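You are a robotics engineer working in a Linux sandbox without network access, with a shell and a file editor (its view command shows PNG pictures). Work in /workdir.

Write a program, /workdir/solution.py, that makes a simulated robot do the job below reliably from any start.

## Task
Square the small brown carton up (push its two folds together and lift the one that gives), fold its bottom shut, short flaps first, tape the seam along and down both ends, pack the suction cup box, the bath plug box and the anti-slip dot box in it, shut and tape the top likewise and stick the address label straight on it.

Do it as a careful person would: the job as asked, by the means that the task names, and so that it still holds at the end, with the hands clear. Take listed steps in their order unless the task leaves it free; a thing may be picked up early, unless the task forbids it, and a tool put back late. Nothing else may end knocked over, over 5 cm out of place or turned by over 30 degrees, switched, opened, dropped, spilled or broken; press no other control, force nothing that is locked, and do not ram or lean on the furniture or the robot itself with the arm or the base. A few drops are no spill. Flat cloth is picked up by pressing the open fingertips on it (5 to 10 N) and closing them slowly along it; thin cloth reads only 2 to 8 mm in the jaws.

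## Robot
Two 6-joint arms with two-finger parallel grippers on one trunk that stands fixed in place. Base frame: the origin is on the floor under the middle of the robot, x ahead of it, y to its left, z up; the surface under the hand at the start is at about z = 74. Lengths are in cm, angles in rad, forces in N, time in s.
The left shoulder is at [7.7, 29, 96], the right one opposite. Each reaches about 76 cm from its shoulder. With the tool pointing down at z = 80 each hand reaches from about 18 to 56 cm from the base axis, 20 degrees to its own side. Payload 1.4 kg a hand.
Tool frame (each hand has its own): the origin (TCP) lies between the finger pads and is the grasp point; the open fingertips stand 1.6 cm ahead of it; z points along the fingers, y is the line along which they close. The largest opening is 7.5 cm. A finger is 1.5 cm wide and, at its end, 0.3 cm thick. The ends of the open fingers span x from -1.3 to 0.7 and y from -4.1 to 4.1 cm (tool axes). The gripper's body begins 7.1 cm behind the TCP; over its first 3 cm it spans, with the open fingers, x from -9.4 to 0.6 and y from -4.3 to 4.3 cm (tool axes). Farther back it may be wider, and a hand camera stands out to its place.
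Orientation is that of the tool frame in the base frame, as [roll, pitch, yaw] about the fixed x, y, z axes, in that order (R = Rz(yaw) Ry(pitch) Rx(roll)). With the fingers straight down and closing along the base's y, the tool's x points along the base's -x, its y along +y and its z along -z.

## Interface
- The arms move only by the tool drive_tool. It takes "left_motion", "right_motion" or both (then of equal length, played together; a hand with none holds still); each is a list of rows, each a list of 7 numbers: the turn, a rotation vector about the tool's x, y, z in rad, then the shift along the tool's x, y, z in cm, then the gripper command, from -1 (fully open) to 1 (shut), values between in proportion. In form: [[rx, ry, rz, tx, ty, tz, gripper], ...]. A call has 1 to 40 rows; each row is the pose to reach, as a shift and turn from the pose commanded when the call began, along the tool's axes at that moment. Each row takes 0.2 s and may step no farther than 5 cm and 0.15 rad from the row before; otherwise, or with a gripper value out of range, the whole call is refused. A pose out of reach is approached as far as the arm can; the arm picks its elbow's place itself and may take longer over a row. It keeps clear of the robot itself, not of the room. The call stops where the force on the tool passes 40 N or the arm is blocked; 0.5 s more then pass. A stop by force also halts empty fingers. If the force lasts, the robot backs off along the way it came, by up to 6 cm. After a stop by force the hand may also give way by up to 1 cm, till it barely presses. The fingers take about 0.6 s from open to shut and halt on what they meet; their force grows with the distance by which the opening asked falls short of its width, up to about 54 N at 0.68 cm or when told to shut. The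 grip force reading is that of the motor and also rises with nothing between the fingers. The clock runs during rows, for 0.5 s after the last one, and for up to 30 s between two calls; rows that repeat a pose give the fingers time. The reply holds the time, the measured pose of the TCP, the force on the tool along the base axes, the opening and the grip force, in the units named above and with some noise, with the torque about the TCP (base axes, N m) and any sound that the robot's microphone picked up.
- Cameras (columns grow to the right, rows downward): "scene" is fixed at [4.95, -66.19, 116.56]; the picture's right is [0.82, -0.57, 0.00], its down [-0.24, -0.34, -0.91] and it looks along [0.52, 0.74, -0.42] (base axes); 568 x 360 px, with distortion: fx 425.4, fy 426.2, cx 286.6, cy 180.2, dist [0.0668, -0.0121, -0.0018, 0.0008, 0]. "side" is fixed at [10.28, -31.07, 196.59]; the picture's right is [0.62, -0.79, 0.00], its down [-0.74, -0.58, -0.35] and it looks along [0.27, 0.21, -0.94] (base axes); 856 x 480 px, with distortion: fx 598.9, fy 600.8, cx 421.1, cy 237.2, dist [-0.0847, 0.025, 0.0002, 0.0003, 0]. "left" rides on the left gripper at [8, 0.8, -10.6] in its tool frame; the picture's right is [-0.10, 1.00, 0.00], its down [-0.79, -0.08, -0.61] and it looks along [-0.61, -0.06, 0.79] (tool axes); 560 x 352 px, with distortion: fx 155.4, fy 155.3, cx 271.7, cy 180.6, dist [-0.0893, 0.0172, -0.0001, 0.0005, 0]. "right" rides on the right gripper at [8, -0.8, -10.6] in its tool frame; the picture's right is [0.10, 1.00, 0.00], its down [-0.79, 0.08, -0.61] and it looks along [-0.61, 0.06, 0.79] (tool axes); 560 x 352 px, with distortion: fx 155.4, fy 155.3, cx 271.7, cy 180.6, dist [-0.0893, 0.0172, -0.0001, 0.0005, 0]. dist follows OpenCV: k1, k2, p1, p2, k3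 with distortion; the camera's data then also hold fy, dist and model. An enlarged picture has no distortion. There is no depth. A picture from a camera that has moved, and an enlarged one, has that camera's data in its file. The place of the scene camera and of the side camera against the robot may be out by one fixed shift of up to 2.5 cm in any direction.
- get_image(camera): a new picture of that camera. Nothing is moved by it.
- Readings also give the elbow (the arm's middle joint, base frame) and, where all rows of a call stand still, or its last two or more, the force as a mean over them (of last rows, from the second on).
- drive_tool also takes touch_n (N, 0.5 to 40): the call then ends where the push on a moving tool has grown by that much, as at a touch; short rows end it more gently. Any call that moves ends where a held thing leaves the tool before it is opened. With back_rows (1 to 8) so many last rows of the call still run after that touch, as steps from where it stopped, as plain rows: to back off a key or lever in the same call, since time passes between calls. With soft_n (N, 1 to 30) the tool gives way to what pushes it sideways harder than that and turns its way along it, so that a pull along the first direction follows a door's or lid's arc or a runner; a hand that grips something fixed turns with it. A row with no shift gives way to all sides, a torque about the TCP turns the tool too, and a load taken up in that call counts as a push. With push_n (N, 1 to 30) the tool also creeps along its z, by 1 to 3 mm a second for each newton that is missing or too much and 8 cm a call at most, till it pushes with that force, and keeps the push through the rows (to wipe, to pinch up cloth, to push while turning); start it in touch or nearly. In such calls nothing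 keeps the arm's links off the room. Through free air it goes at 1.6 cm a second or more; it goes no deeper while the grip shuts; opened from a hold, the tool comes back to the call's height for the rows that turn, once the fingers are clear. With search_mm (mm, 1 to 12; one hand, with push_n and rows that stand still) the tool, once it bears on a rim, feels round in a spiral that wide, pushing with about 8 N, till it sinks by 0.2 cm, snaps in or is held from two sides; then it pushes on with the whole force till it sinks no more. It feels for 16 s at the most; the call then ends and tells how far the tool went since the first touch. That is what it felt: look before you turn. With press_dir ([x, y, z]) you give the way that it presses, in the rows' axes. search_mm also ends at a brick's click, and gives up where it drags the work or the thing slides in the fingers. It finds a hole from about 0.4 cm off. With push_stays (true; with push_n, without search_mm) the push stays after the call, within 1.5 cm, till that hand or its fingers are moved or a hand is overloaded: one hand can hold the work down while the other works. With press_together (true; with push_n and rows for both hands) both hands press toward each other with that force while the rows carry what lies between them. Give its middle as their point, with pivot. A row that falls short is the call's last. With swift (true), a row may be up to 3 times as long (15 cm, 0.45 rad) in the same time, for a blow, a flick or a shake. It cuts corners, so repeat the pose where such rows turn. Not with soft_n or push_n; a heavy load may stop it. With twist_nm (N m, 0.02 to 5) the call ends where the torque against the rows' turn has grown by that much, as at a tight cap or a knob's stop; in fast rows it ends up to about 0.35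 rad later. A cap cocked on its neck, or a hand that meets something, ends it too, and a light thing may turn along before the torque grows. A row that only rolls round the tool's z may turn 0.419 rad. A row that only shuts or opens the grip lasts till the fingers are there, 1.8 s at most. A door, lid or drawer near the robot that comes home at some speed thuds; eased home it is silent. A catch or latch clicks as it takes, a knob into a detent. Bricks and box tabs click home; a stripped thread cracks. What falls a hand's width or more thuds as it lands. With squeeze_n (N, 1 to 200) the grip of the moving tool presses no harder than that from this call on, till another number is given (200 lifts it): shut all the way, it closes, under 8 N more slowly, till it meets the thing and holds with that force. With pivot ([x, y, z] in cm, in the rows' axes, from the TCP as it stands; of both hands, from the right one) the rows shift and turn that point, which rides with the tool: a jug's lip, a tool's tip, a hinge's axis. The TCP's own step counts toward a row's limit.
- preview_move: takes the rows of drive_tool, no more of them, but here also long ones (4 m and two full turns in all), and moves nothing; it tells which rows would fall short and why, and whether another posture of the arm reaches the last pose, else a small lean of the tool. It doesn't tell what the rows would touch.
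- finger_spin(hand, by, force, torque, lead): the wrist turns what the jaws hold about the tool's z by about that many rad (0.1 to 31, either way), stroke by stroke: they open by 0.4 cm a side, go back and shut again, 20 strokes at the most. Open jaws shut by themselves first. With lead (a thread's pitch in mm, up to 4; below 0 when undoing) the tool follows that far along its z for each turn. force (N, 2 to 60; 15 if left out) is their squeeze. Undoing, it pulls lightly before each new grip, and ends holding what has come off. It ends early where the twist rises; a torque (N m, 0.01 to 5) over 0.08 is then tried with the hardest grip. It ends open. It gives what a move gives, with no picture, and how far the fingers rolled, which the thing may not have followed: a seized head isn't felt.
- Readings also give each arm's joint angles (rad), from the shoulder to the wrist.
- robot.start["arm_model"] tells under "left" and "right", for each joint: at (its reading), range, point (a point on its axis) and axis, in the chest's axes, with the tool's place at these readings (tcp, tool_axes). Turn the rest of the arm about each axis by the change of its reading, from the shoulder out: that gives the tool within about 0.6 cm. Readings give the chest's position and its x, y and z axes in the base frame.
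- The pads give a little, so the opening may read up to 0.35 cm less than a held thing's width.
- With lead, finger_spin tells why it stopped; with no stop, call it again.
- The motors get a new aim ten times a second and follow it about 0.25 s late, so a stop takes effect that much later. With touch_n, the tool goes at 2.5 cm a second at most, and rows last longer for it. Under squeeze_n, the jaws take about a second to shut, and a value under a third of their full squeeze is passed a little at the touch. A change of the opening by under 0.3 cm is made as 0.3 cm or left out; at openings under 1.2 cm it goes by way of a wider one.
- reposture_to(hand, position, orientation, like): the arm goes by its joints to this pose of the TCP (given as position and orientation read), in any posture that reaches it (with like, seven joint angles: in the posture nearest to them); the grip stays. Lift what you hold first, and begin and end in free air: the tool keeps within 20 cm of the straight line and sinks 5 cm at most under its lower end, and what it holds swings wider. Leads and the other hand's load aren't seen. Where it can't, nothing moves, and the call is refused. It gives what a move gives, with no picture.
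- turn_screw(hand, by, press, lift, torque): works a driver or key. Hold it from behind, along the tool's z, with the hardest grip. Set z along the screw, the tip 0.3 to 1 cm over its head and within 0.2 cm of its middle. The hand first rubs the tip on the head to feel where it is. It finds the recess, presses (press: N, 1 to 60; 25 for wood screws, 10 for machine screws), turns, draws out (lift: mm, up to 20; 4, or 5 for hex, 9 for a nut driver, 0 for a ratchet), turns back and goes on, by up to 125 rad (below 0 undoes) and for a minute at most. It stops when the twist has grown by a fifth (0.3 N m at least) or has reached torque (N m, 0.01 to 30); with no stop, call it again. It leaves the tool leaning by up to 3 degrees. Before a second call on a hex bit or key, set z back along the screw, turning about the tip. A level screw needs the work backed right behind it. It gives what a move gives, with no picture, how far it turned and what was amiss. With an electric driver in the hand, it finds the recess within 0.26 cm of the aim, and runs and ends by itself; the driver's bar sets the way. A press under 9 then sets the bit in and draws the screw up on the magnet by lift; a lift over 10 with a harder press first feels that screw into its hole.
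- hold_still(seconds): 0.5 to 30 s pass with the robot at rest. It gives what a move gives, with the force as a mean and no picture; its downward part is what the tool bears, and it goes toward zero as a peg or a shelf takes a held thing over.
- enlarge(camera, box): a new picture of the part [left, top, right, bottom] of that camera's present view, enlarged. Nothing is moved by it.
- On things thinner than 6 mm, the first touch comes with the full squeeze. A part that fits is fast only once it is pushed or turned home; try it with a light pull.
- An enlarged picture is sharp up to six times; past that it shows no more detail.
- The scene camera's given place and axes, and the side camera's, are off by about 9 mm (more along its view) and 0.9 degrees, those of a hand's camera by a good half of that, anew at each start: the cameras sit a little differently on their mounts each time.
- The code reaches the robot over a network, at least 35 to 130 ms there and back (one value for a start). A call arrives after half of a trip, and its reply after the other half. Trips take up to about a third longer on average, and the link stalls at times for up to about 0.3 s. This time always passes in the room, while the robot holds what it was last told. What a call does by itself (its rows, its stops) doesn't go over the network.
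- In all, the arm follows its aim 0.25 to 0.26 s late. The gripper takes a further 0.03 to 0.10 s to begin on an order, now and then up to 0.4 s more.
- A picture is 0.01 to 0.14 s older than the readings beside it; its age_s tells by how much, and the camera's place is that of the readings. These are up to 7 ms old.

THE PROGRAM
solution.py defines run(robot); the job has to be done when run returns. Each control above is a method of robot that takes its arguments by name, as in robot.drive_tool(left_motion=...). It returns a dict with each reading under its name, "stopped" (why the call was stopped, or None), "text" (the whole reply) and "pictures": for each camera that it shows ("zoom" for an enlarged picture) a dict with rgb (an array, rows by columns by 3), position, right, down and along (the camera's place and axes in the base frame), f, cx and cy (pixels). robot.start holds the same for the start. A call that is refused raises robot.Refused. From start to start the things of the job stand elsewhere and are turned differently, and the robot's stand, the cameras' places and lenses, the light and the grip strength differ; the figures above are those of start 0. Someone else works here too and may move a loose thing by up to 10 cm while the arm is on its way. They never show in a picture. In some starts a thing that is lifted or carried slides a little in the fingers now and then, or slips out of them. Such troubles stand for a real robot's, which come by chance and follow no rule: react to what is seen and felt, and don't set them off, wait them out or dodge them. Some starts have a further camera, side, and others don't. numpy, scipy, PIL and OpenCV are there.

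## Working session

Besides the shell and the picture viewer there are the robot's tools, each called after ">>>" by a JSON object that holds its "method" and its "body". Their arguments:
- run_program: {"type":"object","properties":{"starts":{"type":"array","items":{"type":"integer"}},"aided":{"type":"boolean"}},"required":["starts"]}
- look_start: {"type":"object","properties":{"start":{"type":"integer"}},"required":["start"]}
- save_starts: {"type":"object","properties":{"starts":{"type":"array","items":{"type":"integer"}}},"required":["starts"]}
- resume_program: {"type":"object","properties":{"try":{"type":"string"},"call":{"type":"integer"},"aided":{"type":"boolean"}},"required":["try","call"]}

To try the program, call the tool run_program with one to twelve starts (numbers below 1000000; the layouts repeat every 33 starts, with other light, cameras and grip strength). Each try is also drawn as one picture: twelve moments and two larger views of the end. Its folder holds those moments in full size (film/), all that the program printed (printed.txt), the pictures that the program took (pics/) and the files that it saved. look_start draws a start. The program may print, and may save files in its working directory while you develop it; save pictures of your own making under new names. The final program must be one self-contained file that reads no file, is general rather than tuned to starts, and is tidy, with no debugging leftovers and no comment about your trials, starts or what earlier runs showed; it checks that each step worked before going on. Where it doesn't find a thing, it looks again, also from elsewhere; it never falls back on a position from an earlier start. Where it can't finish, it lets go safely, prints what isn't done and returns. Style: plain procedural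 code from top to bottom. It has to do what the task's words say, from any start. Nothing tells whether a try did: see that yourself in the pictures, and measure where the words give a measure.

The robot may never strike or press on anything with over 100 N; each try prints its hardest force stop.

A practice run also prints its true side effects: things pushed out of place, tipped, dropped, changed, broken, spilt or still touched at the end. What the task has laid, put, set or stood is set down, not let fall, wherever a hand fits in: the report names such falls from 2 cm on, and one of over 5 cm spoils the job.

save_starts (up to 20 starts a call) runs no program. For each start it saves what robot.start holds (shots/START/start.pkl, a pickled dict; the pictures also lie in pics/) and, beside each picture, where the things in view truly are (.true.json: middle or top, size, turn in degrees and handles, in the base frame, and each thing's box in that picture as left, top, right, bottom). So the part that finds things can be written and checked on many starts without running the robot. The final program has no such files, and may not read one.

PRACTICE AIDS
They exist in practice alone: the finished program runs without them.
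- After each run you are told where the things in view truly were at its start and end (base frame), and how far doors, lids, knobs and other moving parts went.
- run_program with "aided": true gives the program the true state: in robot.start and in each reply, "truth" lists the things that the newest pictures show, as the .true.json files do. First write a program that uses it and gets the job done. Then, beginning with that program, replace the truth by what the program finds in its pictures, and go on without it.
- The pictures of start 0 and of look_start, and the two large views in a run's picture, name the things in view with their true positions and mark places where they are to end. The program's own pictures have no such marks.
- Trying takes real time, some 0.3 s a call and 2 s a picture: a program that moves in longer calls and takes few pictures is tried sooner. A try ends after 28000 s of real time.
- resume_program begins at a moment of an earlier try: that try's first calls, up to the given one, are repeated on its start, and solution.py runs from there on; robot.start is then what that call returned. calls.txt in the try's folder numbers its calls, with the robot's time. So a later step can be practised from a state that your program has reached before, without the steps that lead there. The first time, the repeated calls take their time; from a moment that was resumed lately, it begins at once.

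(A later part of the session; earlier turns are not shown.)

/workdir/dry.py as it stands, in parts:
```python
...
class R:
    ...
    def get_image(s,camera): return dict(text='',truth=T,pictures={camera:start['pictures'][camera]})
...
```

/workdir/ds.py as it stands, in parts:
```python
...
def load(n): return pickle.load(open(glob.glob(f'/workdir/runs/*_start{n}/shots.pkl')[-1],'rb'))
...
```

```bash
cd /workdir && cat > k75.py <<'E'
import pickle,glob,numpy as np
out=[]
for f in sorted(glob.glob('runs/07[3-9]*/rec.pkl')+glob.glob('runs/0[89]*/rec.pkl')):
    R=pickle.load(open(f,'rb'))
    for i,(n,name,kw,r,aim) in enumerate(R):
        if name=='hold_still' and kw.get('seconds')==2 and n<140 and 'right_ft_force' in r:
            p=R[i-1][3]; F=np.array(p['right_ft_force']); out.append((round(float(np.linalg.norm(F))),f[5:17],F.round(),(np.array(p['right_position'])-aim['right'][:3,3]).round(1),str(p['stopped'])[:50])); break
out.sort(key=lambda o:o[0]); print(len(out),np.percentile([o[0] for o in out],[10,50,90]))
for o in out[-6:]: print(*o)
print([o for o in out if '098' in o[1]])
E
python k75.py; grep -B4 -A2 "stopped.*force" runs/073_start226/log.txt | cut -c1-160 | head -8
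```

```text
65 [ 8. 11. 15.]
15 084_start369 [ -5. -10.  11.] [-0.2 -3.1  3.5] None
16 080_start304 [-7. -8. 12.] [-1.  -2.5  2.7] None
17 084_start381 [ -5. -11.  12.] [ 0.  -4.3  3.9] None
18 073_start217 [-7. -5. 16.] [-0.4 -3.2  4. ] None
18 075_start282 [ -7. -12.  11.] [ 0.1 -4.2  3.9] None
20 073_start223 [ -5. -11.  15.] [-0.4 -3.4  4.1] None
[(11, '098_start417', array([-2., -4., 10.]), array([0.7, 0.2, 2.3]), 'None')]
  push (100, 5) span 23.32 wall 105 |   0   0   0  -0 | [ 48.  -11.8  81.8] yaw 4 tip 90
  push (45, -3) span 37.07 wall 51 |   0   0   0  -0 | [ 48.3 -18.3  80.2] yaw 3 tip 90
#54 see carton [ 48.4 -18.3] [  4.  50.  -3.  -2.   1.   1. -90.] err [ 0. -0.] [ 0 -1 -3 -2  1  1] s88 n252 d0.09 [81, 29]
! bend 1.24 (-1, 15) (1, 15)
   #58 drive_tool stopped in row 19 (right hand): the force on the tool passed its limit at 40 N (the readings are from after the stop); the commanded pose is n
  hook 102 wall 101 |   0   0   0  -0 | [ 47.9 -11.3  81.8] yaw 5 tip 90
  hook 142 wall 135 |  -1   2   3  -0 | LOW   ?   0  10  -0 [47.6 -8.4 79.8] yaw 1 tip 92
```

```bash
cd /workdir && cat > solution.py <<'E'
def run(robot):
    s = robot.start
    print(s["stopped"], {k: s[k] for k in s if "ft_force" in k or "_position" in k})
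    for c in ("scene", "left", "right"):
        robot.get_image(camera=c)
E
```

```text
(no output)
```

>>> {"method": "resume_program", "body": {"try": "094_start417", "call": 65}}

```text
start 417: the program ran to its end; ended at 172 s after 3 calls; force stops 1, the hardest at 40 N; side effects: order carton back is still touched; picture: runs/099_start417/film.png
truly, at the start (base frame, cm): small brown carton middle [39.2, -2.8, 74.2], turned -81.0 degrees; suction cup box middle [31.8, 18.1, 75.8], turned -38.0 degrees; small brown carton inside top [34.8, -3.5, 81.8], turned -81.0 degrees; bath plug box middle [33.1, 31.6, 75.5], turned -141.0 degrees; anti-slip dot box middle [45.2, 36.3, 75.3], turned 53.0 degrees; address label middle [58.8, 20.6, 81.5], turned -90.0 degrees; small brown carton left bottom flap middle [30.3, -0.7, 74.8], turned to 0.0 degrees (shut 90.0, open 0.0); small brown carton front bottom flap middle [30.5, -4.3, 74.2], turned to 0.0 degrees (shut 90.0, open 0.0); small brown carton left wall middle [38.7, 0.7, 74.8], turned to 2.0 degrees (shut 90.0, open 0.0); small brown carton back bottom flap middle [32.9, -19.1, 75.1], turned to 0.0 degrees (shut 90.0, open 0.0); small brown carton back wall middle [41.7, -17.6, 75.1], turned to 178.0 degrees (shut 90.0, open 0.0); small brown carton right bottom flap middle [33.9, -22.5, 74.4], turned to -0.0 degrees (shut 90.0, open 0.0); small brown carton left top flap middle [47.0, 2.0, 74.8], turned to 0.0 degrees (shut 90.0, open 0.0); small brown carton front top flap middle [48.0, -1.4, 74.2], turned to 0.0 degrees (shut 90.0, open 0.0); small brown carton right wall middle [42.3, -21.1, 74.4], turned to 2.0 degrees (shut 90.0, open 0.0); small brown carton back top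 flap middle [50.5, -16.1, 75.1], turned to 0.0 degrees (shut 90.0, open 0.0)
truly, at the end (base frame, cm): small brown carton middle [39.1, 2.1, 74.2], turned -79.0 degrees; suction cup box middle [27.8, 40.2, 77.7], turned 1.0 degrees; small brown carton inside top [34.7, 1.2, 81.8], turned -79.0 degrees; bath plug box middle [35.1, 39.3, 75.5], turned -142.0 degrees; anti-slip dot box middle [45.2, 36.3, 75.3], turned 53.0 degrees; address label middle [58.8, 20.6, 81.5], turned -90.0 degrees; small brown carton right wall middle [40.2, -3.6, 79.8], turned to 135.0 degrees (shut 90.0, open 0.0); small brown carton right bottom flap middle [31.9, -5.2, 79.8], turned to 0.3 degrees (shut 90.0, open 0.0); small brown carton right top flap middle [48.6, -2.0, 79.8], turned to -0.0 degrees (shut 90.0, open 0.0); small brown carton left wall middle [36.0, 18.2, 79.5], turned to 135.0 degrees (shut 90.0, open 0.0); small brown carton left bottom flap middle [27.7, 16.6, 79.5], turned to 0.0 degrees (shut 90.0, open 0.0); small brown carton back wall middle [37.1, 12.5, 85.1], turned to 45.0 degrees (shut 90.0, open 0.0); small brown carton front bottom flap middle [30.4, 0.4, 74.2], turned to 0.6 degrees (shut 90.0, open 0.0); small brown carton left top flap middle [44.3, 19.8, 79.5], turned to 0.0 degrees (shut 90.0, open 0.0); small brown carton front top flap middle [47.8, 3.8, 74.2], turned to 0.2 degrees (shut 90.0, open 0.0); small brown carton back bottom flap middle [28.4, 10.8, 85.1], turned to 0.0 degrees (shut 90.0, open 0.0)
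truly, parts that move: small brown carton left bottom flap turns from 90 (shut) to 0 (open) degrees: 0 at the start, 0 to 0 on the way, 0 at the end; small brown carton front bottom flap turns from 90 (shut) to 0 (open) degrees: 0 at the start, 0 to 0.6 on the way, 0.6 at the end; small brown carton left wall turns from 90 (shut) to 0 (open) degrees: 2 at the start, 2 to 135 on the way, 135 at the end; small brown carton back bottom flap turns from 90 (shut) to 0 (open) degrees: 0 at the start, 0 to 0 on the way, 0 at the end; small brown carton back wall turns from 90 (shut) to 0 (open) degrees: 178 at the start, 45 to 178 on the way, 45 at the end; small brown carton right bottom flap turns from 90 (shut) to 0 (open) degrees: -0 at the start, -0 to 0.3 on the way, 0.3 at the end; small brown carton left top flap turns from 90 (shut) to 0 (open) degrees: 0 at the start, 0 to 0 on the way, 0 at the end; small brown carton front top flap turns from 90 (shut) to 0 (open) degrees: 0 at the start, 0 to 0.2 on the way, 0.2 at the end
None {'left_position': [32.62, 26.03, 85.34], 'left_ft_force': [-0.3, -1.1, -1.0], 'right_position': [39.37, -3.79, 83.22], 'right_ft_force': [-0.7, -3.8, 10.1]}
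```

```bash
cd /workdir && ls && wc -l src/*.py && cat src/80_job.py src/99_main.py
```

```text
a.py
b.py
c.py
calib.py
ckl.py
dev.py
dry.py
ds.py
dump.py
e1.py
ed.py
exp
f.py
fitk.py
k1.py
k10.py
k11.py
k12.py
k13.py
k14.py
k15.py
k16.py
k17.py
k18.py
k19.py
k1b.py
k2.py
k20.py
k21.py
k22.py
k23.py
k24.py
k25.py
k26.py
k27.py
k28.py
k29.py
k3.py
k30.py
k31.py
k32.py
k33.py
k34.py
k35.py
k36.py
k37.py
k38.py
k39.py
k4.py
k40.py
k41.py
k42.py
k43.py
k44.py
k45.py
k46.py
k47.py
k48.py
k49.py
k5.py
k50.py
k51.py
k52.py
k53.py
k54.py
k55.py
k56.py
k57.py
k58.py
k59.py
k6.py
k60.py
k61.py
k62.py
k63.py
k64.py
k65.py
k66.py
k67.py
k68.py
k69.py
k7.py
k70.py
k71.py
k72.py
k73.py
k74.py
k75.py
k8.py
k9.py
l.py
lab.py
lay.py
lk.py
m.py
old
pics
plan.py
q.py
r.py
rg.py
runs
see.py
shots
solution.py
src
start0
sweep13.txt
top.py
v
vis.py
   352 src/00_base.py
   122 src/10_carton.py
   208 src/20_clear.py
   322 src/30_sight.py
   233 src/35_survey.py
   231 src/37_hold.py
   197 src/38_square.py
   186 src/40_fold.py
   199 src/50_turn.py
   246 src/60_tape.py
   122 src/65_pack.py
   133 src/70_label.py
   145 src/80_job.py
     4 src/99_main.py
  2700 total
# ---------------------------------------------------------------- the job
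# Each kind of work on the standing carton has a function that tells how much room there is to spare for it.

BEST_PLACE = vec(42, -8, 46)  # x, y and turn of a standing carton that both arms reach most easily


def short_flap_room(C, theta):
    return plan_short_flaps(C, theta)[0] + 0.3


def closing_room(C, theta):
    spare = taping_room(C, theta)
    return spare if spare < 0 else min(spare, plan_long_flaps(C, theta)[0] + 0.3)


def packing_room(C, _):
    return plan_stowing(C)[0]


PACKING_NEEDS = [packing_room, short_flap_room, closing_room]


def work_places(needs):
    """The best few places for the standing carton, with a liking each that grows with the count of coming needs met."""
    theta, others, found = np.clip(carton()[1], 86, 110), fixtures("table"), []
    places = [vec(*place) for place in product(range(32, 57, 2), range(-22, 29, 2), range(4, 71, 6))]
    places.sort(key=lambda place: np.linalg.norm((place - BEST_PLACE) / vec(1, 1.5, 3)))
    for count in range(len(needs), 0, -1):
        fitting = []
        for place in places:
            if len(fitting) < 10 and over_table(place) > 8.5 and all(np.abs((place - known) / vec(1, 1, 3)).sum() > 3 for known, liking in fitting if liking > 2 * count - 1.4):
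                C = resting(place, STANDING, theta)
                spare = min(1.0, (over_table(place) - 8) / 3, (carton_clearance(C, theta, others) - 1) / 2)
                for need in needs[:count][::-1]:
                    spare = min(spare, need(C, theta)) if spare > 0.1 else 0
                fitting += [(place, 2 * (count - 1 + spare))] * int(spare > 0.1)
        found += fitting
    log("! places", len(found), *["%s %.1f" % f for f in sorted(found, key=lambda pair: -pair[1])[:2]])  #DEV
    return sorted(found, key=lambda pair: -pair[1])


def make_workable(robot, needs):
    """Stand the carton where the first of its coming needs is met, and if possible the others."""
    look(robot, "carton")
    for least in (0, -0.2, -0.3, -0.3):
        if abs(abs(numbers_of("carton")[TILT]) - ON_A_BOX) < 1:
            slide_carton(robot, [(numbers_of("carton")[PLACE] + 6 * unit(carton()[0][:3, 2] * vec(1, 1, 0)), 0)])
            continue
        C, theta = carton()
        if C[2, 2] > 0.5 and over_table(C[:3, 3]) > 6 and needs[0](C, theta) > least:
            return
        places = work_places(needs)
        if not places:
            raise Failed("there is no place for the carton")
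        (slide_carton if C[2, 2] > 0.5 and numbers_of("carton")[LONG_FLAPS].max() > CREASED else carry_by_flap)(robot, places)
    raise Failed("the carton does not stand within reach")


def shut_short_flaps(robot):
    make_workable(robot, [short_flap_room, closing_room])
    fold_short_flaps(robot)


def shut_long_flaps(robot):
    make_workable(robot, [closing_room])
    fold_long_flaps(robot)


def tape(robot):
    if "right" not in S["held"]:
        if numbers_of("carton")[LONG_FLAPS].min() < CREASED:
            shut_long_flaps(robot)
        make_workable(robot, [taping_room])
        fetch_gun(robot)
    tape_seam(robot)


def lay_down(robot):
    """Lay the carton on its side once its bottom is taped."""
    if not S["lower flaps"]:
        S["lower flaps"], numbers_of("carton")[THETA:] = 90, (180 - carton()[1], 0, 0, 0, 0, UPSIDE_DOWN)
    look(robot, "carton")
    if carton()[0][2, 2] < -0.5:
        topple_carton(robot, work_places(PACKING_NEEDS))
    if carton()[0][2, 2] < -0.5:
        raise Failed("the carton fell back")


def clear_hands(robot):
    for hand in HANDS:
        free_hand(robot, hand)


def steps():
    """The job's steps: what each does, its function and that function's arguments."""
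    def shutting(end):
        return [("fold the short %s flaps" % end, shut_short_flaps), ("fold the long %s flaps" % end, shut_long_flaps), ("tape the %s" % end, tape)]

    return [("find the things", survey), ("square the carton up", square_up), *shutting("bottom"), ("turn the carton over", lay_down),
            *[("pack the %s" % name, pack_box, name) for name in PACKING], *shutting("top"),
            ("put the tape gun back", return_gun), ("take the label", take_label), ("stick the label on", stick_label), ("take the hands clear", clear_hands)]


def free_hand(robot, hand):
    if hand in S["held"] and lost(hand):
        release(robot, hand, 7.5)
    withdraw(robot, hand)
    if hand in S["held"]:
        set_down(robot, hand, S["held"][hand]["numbers"])
    park(robot, hand, standing(other(hand)))


def relax(robot):
    """Stop the empty hands pressing on anything, both at once."""
    move_both(robot, *[[S["aim" if hand in S["held"] else "pose"][hand]] for hand in HANDS])


def recover(robot):
    """Get the hands empty and clear after a step went wrong, and see how that left the carton; what is held may slip meanwhile."""
    for action, *arguments in [(relax,), *[(free_hand, hand) for hand in (*S["held"], "right", "left")], (look, "carton", carton_guesses())]:
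        try:
            action(robot, *arguments)
        except Exception as trouble:
            print("Could not get clear: %s." % trouble)
            log("!! recover", told(trouble))  #DEV


def carry_out(robot, todo):
    """Do the steps in turn, each with a few tries; gives those that are left."""
    for done, (title, step, *arguments) in enumerate(todo):
        begin_step(robot, title)  #DEV
        for count in range(6):
            if count % 3 == 0:
                S["stuck"].clear()
            try:
                glance(robot)
                step(robot, *arguments)
                break
            except Exception as trouble:
                print("Could not %s: %s." % (title, trouble))
                log("!! FAILED", title, told(trouble))  #DEV
                recover(robot)
        else:
            return todo[done:]
    return []
def run(robot):
    begin(robot)
    left_over = carry_out(robot, steps())
    print("Not done: %s." % "; ".join(step[0] for step in left_over) if left_over else "The carton is packed, taped and labelled.")
```

```bash
cd /workdir && cat src/37_hold.py
```

```text
# ---------------------------------------------------------------- picking up and setting down
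# A grip is the tool's pose in the frame of a thing's foot.


def handling(name):
    """A thing's width between the fingers, the squeeze for it, its weight and its outline as balls in the frame of its foot."""
    if name == "gun":
        return HANDLE_WIDE, 200, GUN_WEIGHT, GUN_BALLS
    long, wide, high = GOODS[name][1]
    return wide, 12, 0.4, np.array([(x * (long - high) / 2, y * (wide - high) / 2, high / 2, 0.6 * high) for x in (-1, -0.5, 0, 0.5, 1) for y in (-1, 1)])


def outline(name, F):
    B = handling(name)[3]
    return np.column_stack([at(F, B[:, :3]), B[:, 3]])


def opening(name):
    return min(7.5, handling(name)[0] + 4)


def around(name):
    """The room round a thing that is to be gripped; the fingers may come close to the table."""
    return room(name, "table", more=[block(frame(None, (0, 0, TABLE - 11)), (300, 300, 20))])


def grip_room(hand, name, place, grip, far):
    """The room to spare for taking a thing from a place or setting it down there."""
    T, spare = on_table(place) @ grip, 2.0
    for by in (0, -5 * T[:3, 2], 5 * UP, -3 * T[:3, 2], -1.5 * T[:3, 2]):
        spare = min(spare, margin(hand, shifted(T, by), far, None, opening(name))) if spare > 0 else spare
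    return spare


def carrying(hand, F, force=(0, 0, 0), point=(0, 0, 0)):
    """The pose to command so that a held thing's foot stands at F and a point of it pushes with a force."""
    T, lift = F @ grip_of(hand), UP * handling(S["held"][hand]["name"])[2]
    return bearing(hand, T, force + lift, at(inv(T) @ F, point), cross(F[:3, :3] @ (CENTRE_OF_WEIGHT - point), lift) / 100)


def tip_over(robot, hand, name):
    """Tilt a gripped box that stands on its narrow side till it sinks onto a broad one."""
    (_, wide, high), far, T = GOODS[name][1], around(name), S["aim"][hand]
    place = vec(*T[:2, 3], numbers_of(name)[2])

    def tilted(spin, way, share, back=0.0):
        edge = frame(None, (0, way * high / 2, 0))
        F = on_table(place + (0, 0, spin * share)) @ edge @ frame(turn((-way, 0, 0), 50 * share)) @ inv(edge)
        return F @ inv(on_table(place)) @ T @ frame(None, (0, 0, -back))

    def worth(option):
        return min(1.5, *[margin(hand, tilted(*option, *stage), far, None, high + 1) for stage in ((0.5, 0), (1, 0), (1, 5))]) - abs(option[0]) / 100

    spin, way = max(product(range(-90, 91, 30), (1, -1)), key=worth)
    log("! tip", spin, way, worth((spin, way)))  #DEV
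    move(robot, hand, *[tilted(spin, way, share) for share in np.linspace(0.2, 1, 5)], cm=1, rad=0.07)
    set_grip(robot, hand, gap_command(high + 1), squeeze_n=200)
    move(robot, hand, tilted(spin, way, 1, 5), cm=0.7)
    numbers_of(name)[:] = *at(on_table(place + (0, 0, spin)), (0, way * (wide + high) / 2, 0))[:2], place[2] + spin


def grasp(robot, hand, name, grip):
    """Close the fingers on a thing."""
    width, squeeze, _, _ = handling(name)
    for tries_left in (2, 1, 0):
        T = on_table(numbers_of(name)) @ grip
        make_way(robot, hand, T)
        travel(robot, hand, shifted(T, -T[:3, 2] * 5), gap_command(opening(name)))
        if stayed(robot, name):
            break
        log("! moved", name, numbers_of(name))  #DEV
        if not tries_left or grip_room(hand, name, numbers_of(name), grip, around(name)) < -0.1:
            raise Failed("the %s was moved" % name)
    F = on_table(numbers_of(name))
    S["homes"].setdefault(name, numbers_of(name).copy())
    move(robot, hand, F @ grip @ frame(None, (0, 0, -4)))
    settle(robot, hand, F @ grip)
    set_grip(robot, hand, SHUT, 6, squeeze_n=squeeze)
    state(robot, "gripped", [hand])  #DEV
    if name in GOODS and abs(S["gap"][hand] - GOODS[name][1][2]) < 0.7:
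        tip_over(robot, hand, name)
        raise Failed("the %s stood on its side" % name)
    if abs(S["gap"][hand] - width) > 0.8:
        set_grip(robot, hand, gap_command(opening(name)), squeeze_n=200)
        raise Failed("the fingers missed the %s" % name)
    grip = frame(grip[:3, :3], at(inv(F), S["pose"][hand][:3, 3]) * vec(1, 0, 1) + grip[:3, 3] * vec(0, 1, 0))
    S["held"][hand] = dict(S["things"].pop(name), name=name, grip=grip)
    S["load"][hand] = outline(name, inv(grip))


def take(robot, hand, name, grip):
    grasp(robot, hand, name, grip)
    move(robot, hand, *[carrying(hand, on_table(S["held"][hand]["numbers"], height)) for height in (0, 4)])


def lost(hand):
    return S["gap"][hand] < handling(S["held"][hand]["name"])[0] - 1


def grip_of(hand):
    if lost(hand):
        raise Failed("the %s slipped from the fingers" % S["held"][hand]["name"])
    return S["held"][hand]["grip"]


def see_grip(robot, hand, least=0.0):
    """See how a held thing sits in the fingers; tells whether it has slid by more than `least` cm, and takes note of it then."""
    held, load = S["held"][hand], S["load"].pop(hand)
    views = [snapshot(robot, camera) for camera in S["cameras"] if camera != other(hand)]
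    views = [dict(view, hidden=arms_in(view)) for view in views]
    S["load"][hand] = load
    T, parts = S["pose"][hand], [(inv(grip_of(hand)) @ inv(on_table(np.zeros(3))) @ P, half, kind) for P, half, kind in held["shape"](np.zeros(3))]
    guesses = [(1 - abs(rise) / 40, np.r_[0, 0, 0, T[2, :3] * rise]) for rise in ((0, -1.5, 1.5, -3) if held["name"] == "gun" else (0,))]
    best_fit(views, "in hand", lambda numbers: [(T @ nudge(numbers) @ P, half, kind) for P, half, kind in parts], guesses, (0.7, 4, 0.7, 0.7, 0.05, 0.7))
    keep_look(robot, "in hand", views, hand)  #DEV
    seen = S["things"].pop("in hand")
    grip = held["grip"] @ inv(nudge(seen["numbers"]))
    slid = seen["share"] > 0.4 and np.linalg.norm((inv(grip) - inv(held["grip"]))[:3, 3]) > least
    if slid:
        held["grip"] = grip
    return slid


def release(robot, hand, gap):
    """Open the fingers; what they held counts as lying on the table under them."""
    held = S["held"].pop(hand)
    F = S["pose"][hand] @ inv(held["grip"])
    add_thing(held["name"], held["shape"], (*F[:2, 3], yaw_of(F[:3, 0])))
    del S["load"][hand]
    set_grip(robot, hand, gap_command(gap), squeeze_n=200)


def let_go(robot, hand):
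    release(robot, hand, opening(S["held"][hand]["name"]))
    move(robot, hand, S["aim"][hand] @ frame(None, (0, 0, -5)))


def set_down(robot, hand, place):
    make_way(robot, hand, on_table(place) @ grip_of(hand))
    travel(robot, hand, carrying(hand, on_table(place, 4)))
    move(robot, hand, carrying(hand, on_table(place, 0.5)), on_table(place) @ grip_of(hand), cm=1.2)
    let_go(robot, hand)


def track(start, end):
    """Places on the straight way between two."""
    return [start + vec(*(end - start)[:2], wrap(end[2] - start[2])) * t for t in np.linspace(0, 1, 9)]


def slides(grip):
    """A thing that is gripped far from its middle stays on the table."""
    return abs(grip[0, 3]) > 10


def slide(robot, hand, place):
    poses = [on_table(step) @ grip_of(hand) for step in track(S["held"][hand]["numbers"], place)]
    make_way(robot, hand, *poses)
    move(robot, hand, *poses, cm=1.5)
    settle(robot, hand, poses[-1], 0.4)
    let_go(robot, hand)


def shifting_room(hand, name, place, grip, far):
    """The room to spare for bringing a thing to a place."""
    spare = grip_room(hand, name, place, grip, far)
    if spare > 0 and slides(grip):
        places, beside_it = track(numbers_of(name), place), room(name, "table")
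        clear = [distances(outline(name, on_table(step)), beside_it).min() for step in places]
        spare = min(min(clear) + 1 - min(clear[0], clear[-1], 1.5), *[grip_room(hand, name, step, grip, far) for step in places])
    return spare


def shift(robot, name, grips, places):
    """Move a thing to the best of some places, which come with a liking each; grips come with a hand and a liking each."""
    def ease(spare):
        return 4 * min(spare, 0.8) + spare / 2 if spare > 0 else -np.inf

    far, best = around(name), (-np.inf,)
    places = sorted(places, key=lambda pair: -pair[1])
    feet = np.array([on_table(place) for place, _ in places]).reshape(-1, 4, 4)
    for hand, grip, bonus in sorted(grips, key=lambda option: -option[2]):
        start = ease(grip_room(hand, name, numbers_of(name), grip, far))
        for place, liking in compress(places, within_reach(hand, feet @ grip)):
            if start + liking + bonus <= best[0]:
                break
            worth = min(start, ease(shifting_room(hand, name, place, grip, far))) + liking + bonus
            if worth > best[0]:
                best = worth, hand, grip, place
                S["dev"] = "ease %.1f bonus %.1f" % (worth - liking - bonus, bonus)  #DEV
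    if len(best) == 1:
        S["stuck"].add(name)
        raise Failed("the %s is out of reach" % name)
    _, hand, grip, place = best
    log("! shift", name, hand, S["dev"], numbers_of(name).round(), place.round(), "slide" * int(slides(grip)))  #DEV
    (grasp if slides(grip) else take)(robot, hand, name, grip)
    (slide if slides(grip) else set_down)(robot, hand, place)
    look(robot, name)


def box_grip(name, sign, along, lean, tilt):
    """Tool pose across a box."""
    height = GOODS[name][1][2] - 0.2 - abs(lean) / 90
    return frame(turn((1, 0, 0), tilt), (sign * along, 0, height)) @ tool((0, 0, 0), (sign * sin(lean), 0, -cos(lean)), (sign, 0, 0))


def pass_box(robot, name, liking):
    """Move a box to the free place that a function likes best; where that gives nothing, the box must not lie."""
    far, places = room(name, "table"), []
    for x, y in product(range(14, 66, 3), range(-58, 60, 3)):
        for place in [vec(x, y, yaw) for yaw in range(0, 180, 30) if over_table((x, y, 0)) > 4.5]:
            worth = distances(outline(name, on_table(place)), far).min() > 2 and liking(place)
            places += [(place + (0, 0, half_turn), worth) for half_turn in (0, 180) if worth]
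    grips = [(hand, box_grip(name, sign, along, lean, tilt), -abs(along) / 5 - abs(lean) / 60 - abs(tilt) / 12)
             for hand, sign, along, lean, tilt in product(HANDS, (1, -1), (0, 2, -2), (0, 15, -15, 30, -30, -45, -60), (0, 15, -15, 25, -25))]
    shift(robot, name, grips, places)


def clear_away(robot, blocks):
    """Move the boxes out of some blocks; one that cannot be got at counts as stuck in the next tries."""
    zone = packed(blocks)

    def clearance(name, place):
        return distances(outline(name, on_table(place)), zone).min()

    def liking(name, place):
        return clearance(name, place) > 2.5 and 5 + min(clearance(name, place), 8) / 8 - np.hypot(*(place - numbers_of(name))[:2]) / 25

    for name in sorted((name for name in GOODS if name in S["things"].keys() - S["stuck"]), key=lambda name: -clearance(name, numbers_of(name))):
        if clearance(name, numbers_of(name)) < 1:
            look(robot, name)
            pass_box(robot, name, lambda place: liking(name, place))
```

```bash
cd /workdir && cat src/35_survey.py
```

```text
# ---------------------------------------------------------------- finding things

TABLE_SIZE = vec(55.2, 123.6)
DRAWINGS = [(22.9, y) for y in (15, 5, -5, -15)] + [(14, y) for y in (15, 5, -5)] + [(5, y) for y in (11.3, 8.7, -8.7, -11.3)]
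LOOKOUTS = (((27, 24, 104), (15, 6, -30), 0), ((31, 10, 104), (12, -14, -30), 70), ((39, 20, 104), (10, -8, -30), -70))
CAMERA, GAZE = vec(8, 0, -10.6), unit((-0.25, 0, 1))  # in the tool's frame, where the camera is and where it sees past the fingers
PLACE_SPREAD = (2, 2, 10)
MIRROR = np.diag([1.0, -1.0, 1.0, 1.0])


def top_shape(numbers):
    return [block(on_table(numbers, -0.1), (*TABLE_SIZE, 0.2), "cool grey")]


def table_shape(numbers):
    return [block(on_table(numbers, -10), (300, 300, 20))]


def walls_shape(numbers):
    """The table stands in a corner, and a door's lever stands out from the left wall."""
    return [block(on_table(numbers) @ frame(None, middle), size) for middle, size in
            (((TABLE_SIZE[0] / 2 + 11.5, 0, 0), (20, 300, 200)), ((0, TABLE_SIZE[1] / 2 + 11.5, 0), (300, 20, 200)), ((-43, 66, 28), (22, 18, 6)))]


def leaflet_face(numbers):
    return on_table(numbers) @ frame(turn((0, 1, 0), -61), (-9.65, 0, 0))


def leaflet_shape(numbers):
    return [block(leaflet_face(numbers) @ frame(None, (15.1, 0, -0.15)), (30.2, 42, 0.3), "white")]


def roll_shape(numbers):
    return ring(on_table(numbers, 2.4), 3.8, 5.4, 4.8, "brown") + [block(on_table(numbers, 2.4), (10, 10, 4.8))]


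def paper_shape(numbers):
    return [block(on_table(numbers, 1.2), (30, 14, 2.4), "card")]


def over_table(places):
    """How far places lie within the table's edges."""
    return (TABLE_SIZE / 2 - np.abs(at(inv(on_table(numbers_of("table"))), places)[..., :2])).min(axis=-1)


def carton_outline(numbers):
    """One block round the carton, up to its lowest upper flap."""
    corners = np.array([at(T, CORNERS * half) for T, half, _ in carton_shape(numbers)])
    low, high = corners.min(axis=(0, 1)), corners.max(axis=(0, 1))
    if abs(numbers[TILT] - STANDING) < 1:
        high[2] = max(corners[2::3, :, 2].max(axis=1).min(), corners[0, :, 2].max())
    return [block(frame(None, (low + high) / 2), high - low, "card")]


def best_fit(views, name, shape, guesses, spread=PLACE_SPREAD):
    """Fit a thing from each of some guesses, which come with a worth each, and keep the best."""
    tried, most = [], max(worth for worth, _ in guesses)
    for worth, numbers in guesses:
        if worth >= most - 0.35 * abs(most):
            add_thing(name, shape, numbers)
            fit(views, {name: spread}, (14, 9, 6, 4, 3))
            tried.append(dict(S["things"][name], worth=worth))
    S["things"][name] = max(tried, key=lambda thing: thing["worth"] / 2 + quality(thing))
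    return S["things"][name]


def quality(thing):
    return thing["share"] * thing["count"] / (thing["count"] + 20)


def well_seen(name):
    thing = S["things"][name]
    if name == "gun" and thing["doubt"][2] > 2.5:  # its round roll alone does not tell its turn
        return False
    return thing["share"] > (0.55 if name == "carton" else 0.4) and (thing["count"] > 25 or quality(thing) > 0.33) and thing["doubt"][:2].max() < 0.3


def recognise(views):
    """Find all the things on the table, and with them how the cameras and the arms truly stand."""
    zero, flat = np.zeros(3), vec(0, 0, 0, 2, 0, 0, 0, 0, LYING)
    S.update({"things": {}, "lower flaps": 0, "first corner": None})
    flat[:3] = search(views, carton_outline(flat), (42, 0), 40, range(-90, 90, 6))[0][1]
    add_thing("carton", carton_shape, flat)
    fit(views, {"carton": (3, 3, 6, 0, 0, 0, 0, 0, 0)}, (36, 26, 18, 12, 8, 5, 4), True)
    drawings = [block(leaflet_face(zero) @ frame(None, (x, y, 0)), (5.5, 6.5, 0.1), "brown") for x, y in DRAWINGS]
    best_fit(views, "leaflet", leaflet_shape, search(views, drawings, flat, 50, range(-75, 76, 3))[:1], (1, 1, 2))
    L, yaw = on_table(numbers_of("leaflet")), numbers_of("leaflet")[2]
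    best_fit(views, "table", top_shape, search(views, top_shape(zero), at(L, (-17.6, 3, 0)), 2, yaw + np.arange(-4, 5))[:1], (1, 1, 3))
    table = numbers_of("table")
    add_thing("table", table_shape, table)
    add_thing("walls", walls_shape, table)
    wanted = [("paper", paper_shape, range(0, 180, 6)), ("gun", gun_shape, range(0, 360, 6)), ("feeder", feeder_shape, range(-70, 71, 10))]
    wanted += [(name, goods_shape(name), range(0, 180, 15)) for name in GOODS] + [(name, roll_shape, [0]) for name in ("roll", "other roll")]
    for name, shape, yaws in wanted:
        best_fit(views, name, shape, search(views, shape(zero), table, 62, table[2] + np.array(yaws), room("table")))
    spreads = {name: np.r_[PLACE_SPREAD, 0 * thing["numbers"][3:]] for name, thing in S["things"].items() if thing.get("share", 0) > 0.25}
    fit(views, spreads, (20, 14, 9, 6, 4, 3, 3), True)
    for hand in HANDS:
        set_skew(hand, skew_for(hand, *np.split(S["cameras"][hand]["numbers"][6:], [6])))


def snapshot(robot, camera):
    """A camera's view since the last move."""
    if camera not in S["views"]:
        S["views"][camera] = make_view(camera, note(robot.get_image(camera=camera))["pictures"][camera])
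    return S["views"][camera]


def views_of(robot, point):
    """The views of the fixed cameras and of those on the hands that face a point."""
    return [snapshot(robot, camera) for camera in S["cameras"] if camera not in HANDS or unit(at(inv(S["pose"][camera]), point) - CAMERA) @ GAZE > 0.4]


def middle_of(name):
    """The middle of a thing and how far it reaches from there."""
    corners = np.vstack([at(T, CORNERS * half) for T, half, _ in coloured(name)])
    middle = (corners.min(axis=0) + corners.max(axis=0)) / 2
    return middle, np.linalg.norm(corners - middle, axis=1).max()


def peer(robot, hands, middle, size, liking, left_out=None):
    """Take the hand that suits best to where its camera sees round a point, along a direction that a function likes; gives that view."""
    blocks, options = room(), []
    for hand, R, distance in product(hands, leanings(60), (17 + size, 22 + 1.4 * size, 30 + 1.4 * size)):
        T = frame(R, middle - R @ (CAMERA + GAZE * distance))
        if slack(hand, T) > 0.1:
            options.append((liking(R @ GAZE) - 0.08 * np.abs(reached(hand, T) - reached(hand, S["pose"][hand])).sum() - distance / 50, hand, T))
    for _, hand, T in sorted(options, key=lambda option: -option[0]):
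        clear = spare_room(balls(hand, T, 7.5), blocks, standing(other(hand))).min() > 4
        if clear and first_hit(at(T, CAMERA), middle[None], room(left_out))[1][0] > np.linalg.norm(middle - at(T, CAMERA)):
            travel(robot, hand, T)
            return [snapshot(robot, hand)]
    return []


def new_view(robot, hands, name, views):
    """Add to the views one of a thing from a new side."""
    middle, size = middle_of(name)
    known = [unit(middle - view["T"][:3, 3]) for view in views if np.linalg.norm(middle - view["T"][:3, 3]) < 32 + 1.5 * size]
    views += peer(robot, hands, middle, size, lambda gaze: min([np.linalg.norm(gaze - way) for way in known] + [0.8]), name)


def survey(robot):
    """Look the table over from above, then its things from nearer by."""
    views = [make_view(camera, picture) for camera, picture in robot.start["pictures"].items()]
    for point, way, roll in LOOKOUTS:
        left = tool(point, way, (-1, 0, -1)) @ frame(turn(UP, roll))
        right = shifted(MIRROR @ left @ MIRROR, (0, -12, 0))
        drive(robot, {hand: joint_path(hand, S["aim"][hand], T) for hand, T in zip(HANDS, (left, right))})
        views += [snapshot(robot, camera) for camera in (HANDS if roll else S["cameras"])]
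    for hand in HANDS:
        seat_camera(hand, views)
    recognise(views)
    for hand, name in (("right", "gun"), ("left", "feeder"), ("left", "carton"), ("left", "bath plug box"), ("right", "carton"), ("right", "gun")):
        new_view(robot, [hand], name, views)
    recognise(views)
    keep_look(robot, "survey", views)  #DEV


def locate(views, name, believed, reach):
    """Find a thing in the views within reach of where it is believed to be."""
    shape, plain = S["things"][name]["shape"], np.r_[0, 0, 0, believed[3:]]
    if name == "carton":
        loose = (14 if abs(believed[TILT] - STANDING) < 1 else 4) * np.r_[1, 1, believed[SHORT_FLAPS] < 80]
        pattern, yaws, spread = carton_outline(plain), range(-40, 41, 8), (*PLACE_SPREAD, 1 if S["lower flaps"] else 6, *loose, 0)
    else:
        most = 180 if name == "gun" and reach > 13 else 60
        pattern, yaws, spread = shape(plain), range(-90, 90, 15) if name in GOODS else range(-most, most + 1, 6), PLACE_SPREAD
    guesses = [(worth, np.r_[place, believed[3:]]) for worth, place in search(views, pattern, believed, reach, believed[2] + np.array(yaws))[:4]]
    return best_fit(views, name, shape, guesses + [(guesses[0][0], believed)], spread)


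def carton_guesses():
    """Other ways in which the carton may have come to be."""
    if abs(numbers_of("carton")[TILT] - STANDING) < 1:
        flaps = [*product((0, 55), repeat=2), (90, 90)] if numbers_of("carton")[SHORT_FLAPS].min() > 80 else []
        return [carton_but(LONG_FLAPS, angles) for angles in flaps] + [carton_but(TILT, tilt) for tilt in (LYING, -ON_A_BOX, ON_A_BOX)]
    return [carton_but(THETA, theta) for theta in (2, 25, 50, 75) if not S["lower flaps"]] + [carton_but(TILT, tilt) for tilt in (STANDING, LYING, UPSIDE_DOWN)[:2 + (S["lower flaps"] > 0)]]


def look(robot, name, others=(), free=HANDS):
    """See where a thing is now, if need be from elsewhere with the free hands; it may also be as other sets of numbers say."""
    before = S["things"][name]
    views = views_of(robot, middle_of(name)[0])
    for reach in (13, 14, 20, 30, 45):
        found = [locate(views, name, numbers, reach) for numbers in (before["numbers"], *others)]
        S["things"][name] = max(found, key=lambda thing: quality(thing) + 0.03 * (thing is found[0]))
        keep_look(robot, name, views, before, found)  #DEV
        if well_seen(name):
            return
        S["things"][name] = before
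        if not free:
            return
        others = carton_guesses() if name == "carton" and reach > 13 else others
        new_view(robot, [hand for hand in free if hand not in S["load"]], name, views)
    raise Failed("the %s is not to be seen" % name)


def glance(robot):
    """Take note if someone has moved any of the small things."""
    for name in [name for name in ("gun", "feeder", *GOODS) if name in S["things"]]:
        before = S["things"][name]
        look(robot, name, free=())
        if np.hypot(*(numbers_of(name) - before["numbers"])[:2]) < 2 or S["things"][name]["share"] < 0.6:
            S["things"][name] = before


def stayed(robot, name):
    """Whether a thing is still where the hands are about to take it."""
    aims, before = dict(S["aim"]), numbers_of(name)
    look(robot, name)
    if np.linalg.norm((numbers_of(name) - before)[PLACE] * vec(1, 1, middle_of(name)[1] / 60)) > 1.5:
        return False
    if any(S["aim"][hand] is not aims[hand] for hand in HANDS):
        travel_both(robot, aims, S["grip"])
    return True


def confirm(robot, name):
    if not stayed(robot, name):
        raise Failed("the %s was moved" % name)


def shows(robot, kind, points):
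    """For each camera that can see some points, the share of them that has a colour."""
    seen = []
    for view in views_of(robot, points.mean(axis=0)):
        colours, shown = colours_at(view, project(view, points))
        shown &= first_hit(view["T"][:3, 3], points, packed([part for name in S["things"] for part in coloured(name)]))[1] > np.linalg.norm(points - view["T"][:3, 3], axis=1) - 1
        if shown.sum() > len(points) / 3:
            seen.append(likeness(colours[shown], kind).mean())
    log("  shows", kind, np.round(seen, 2))  #DEV
    return seen
```

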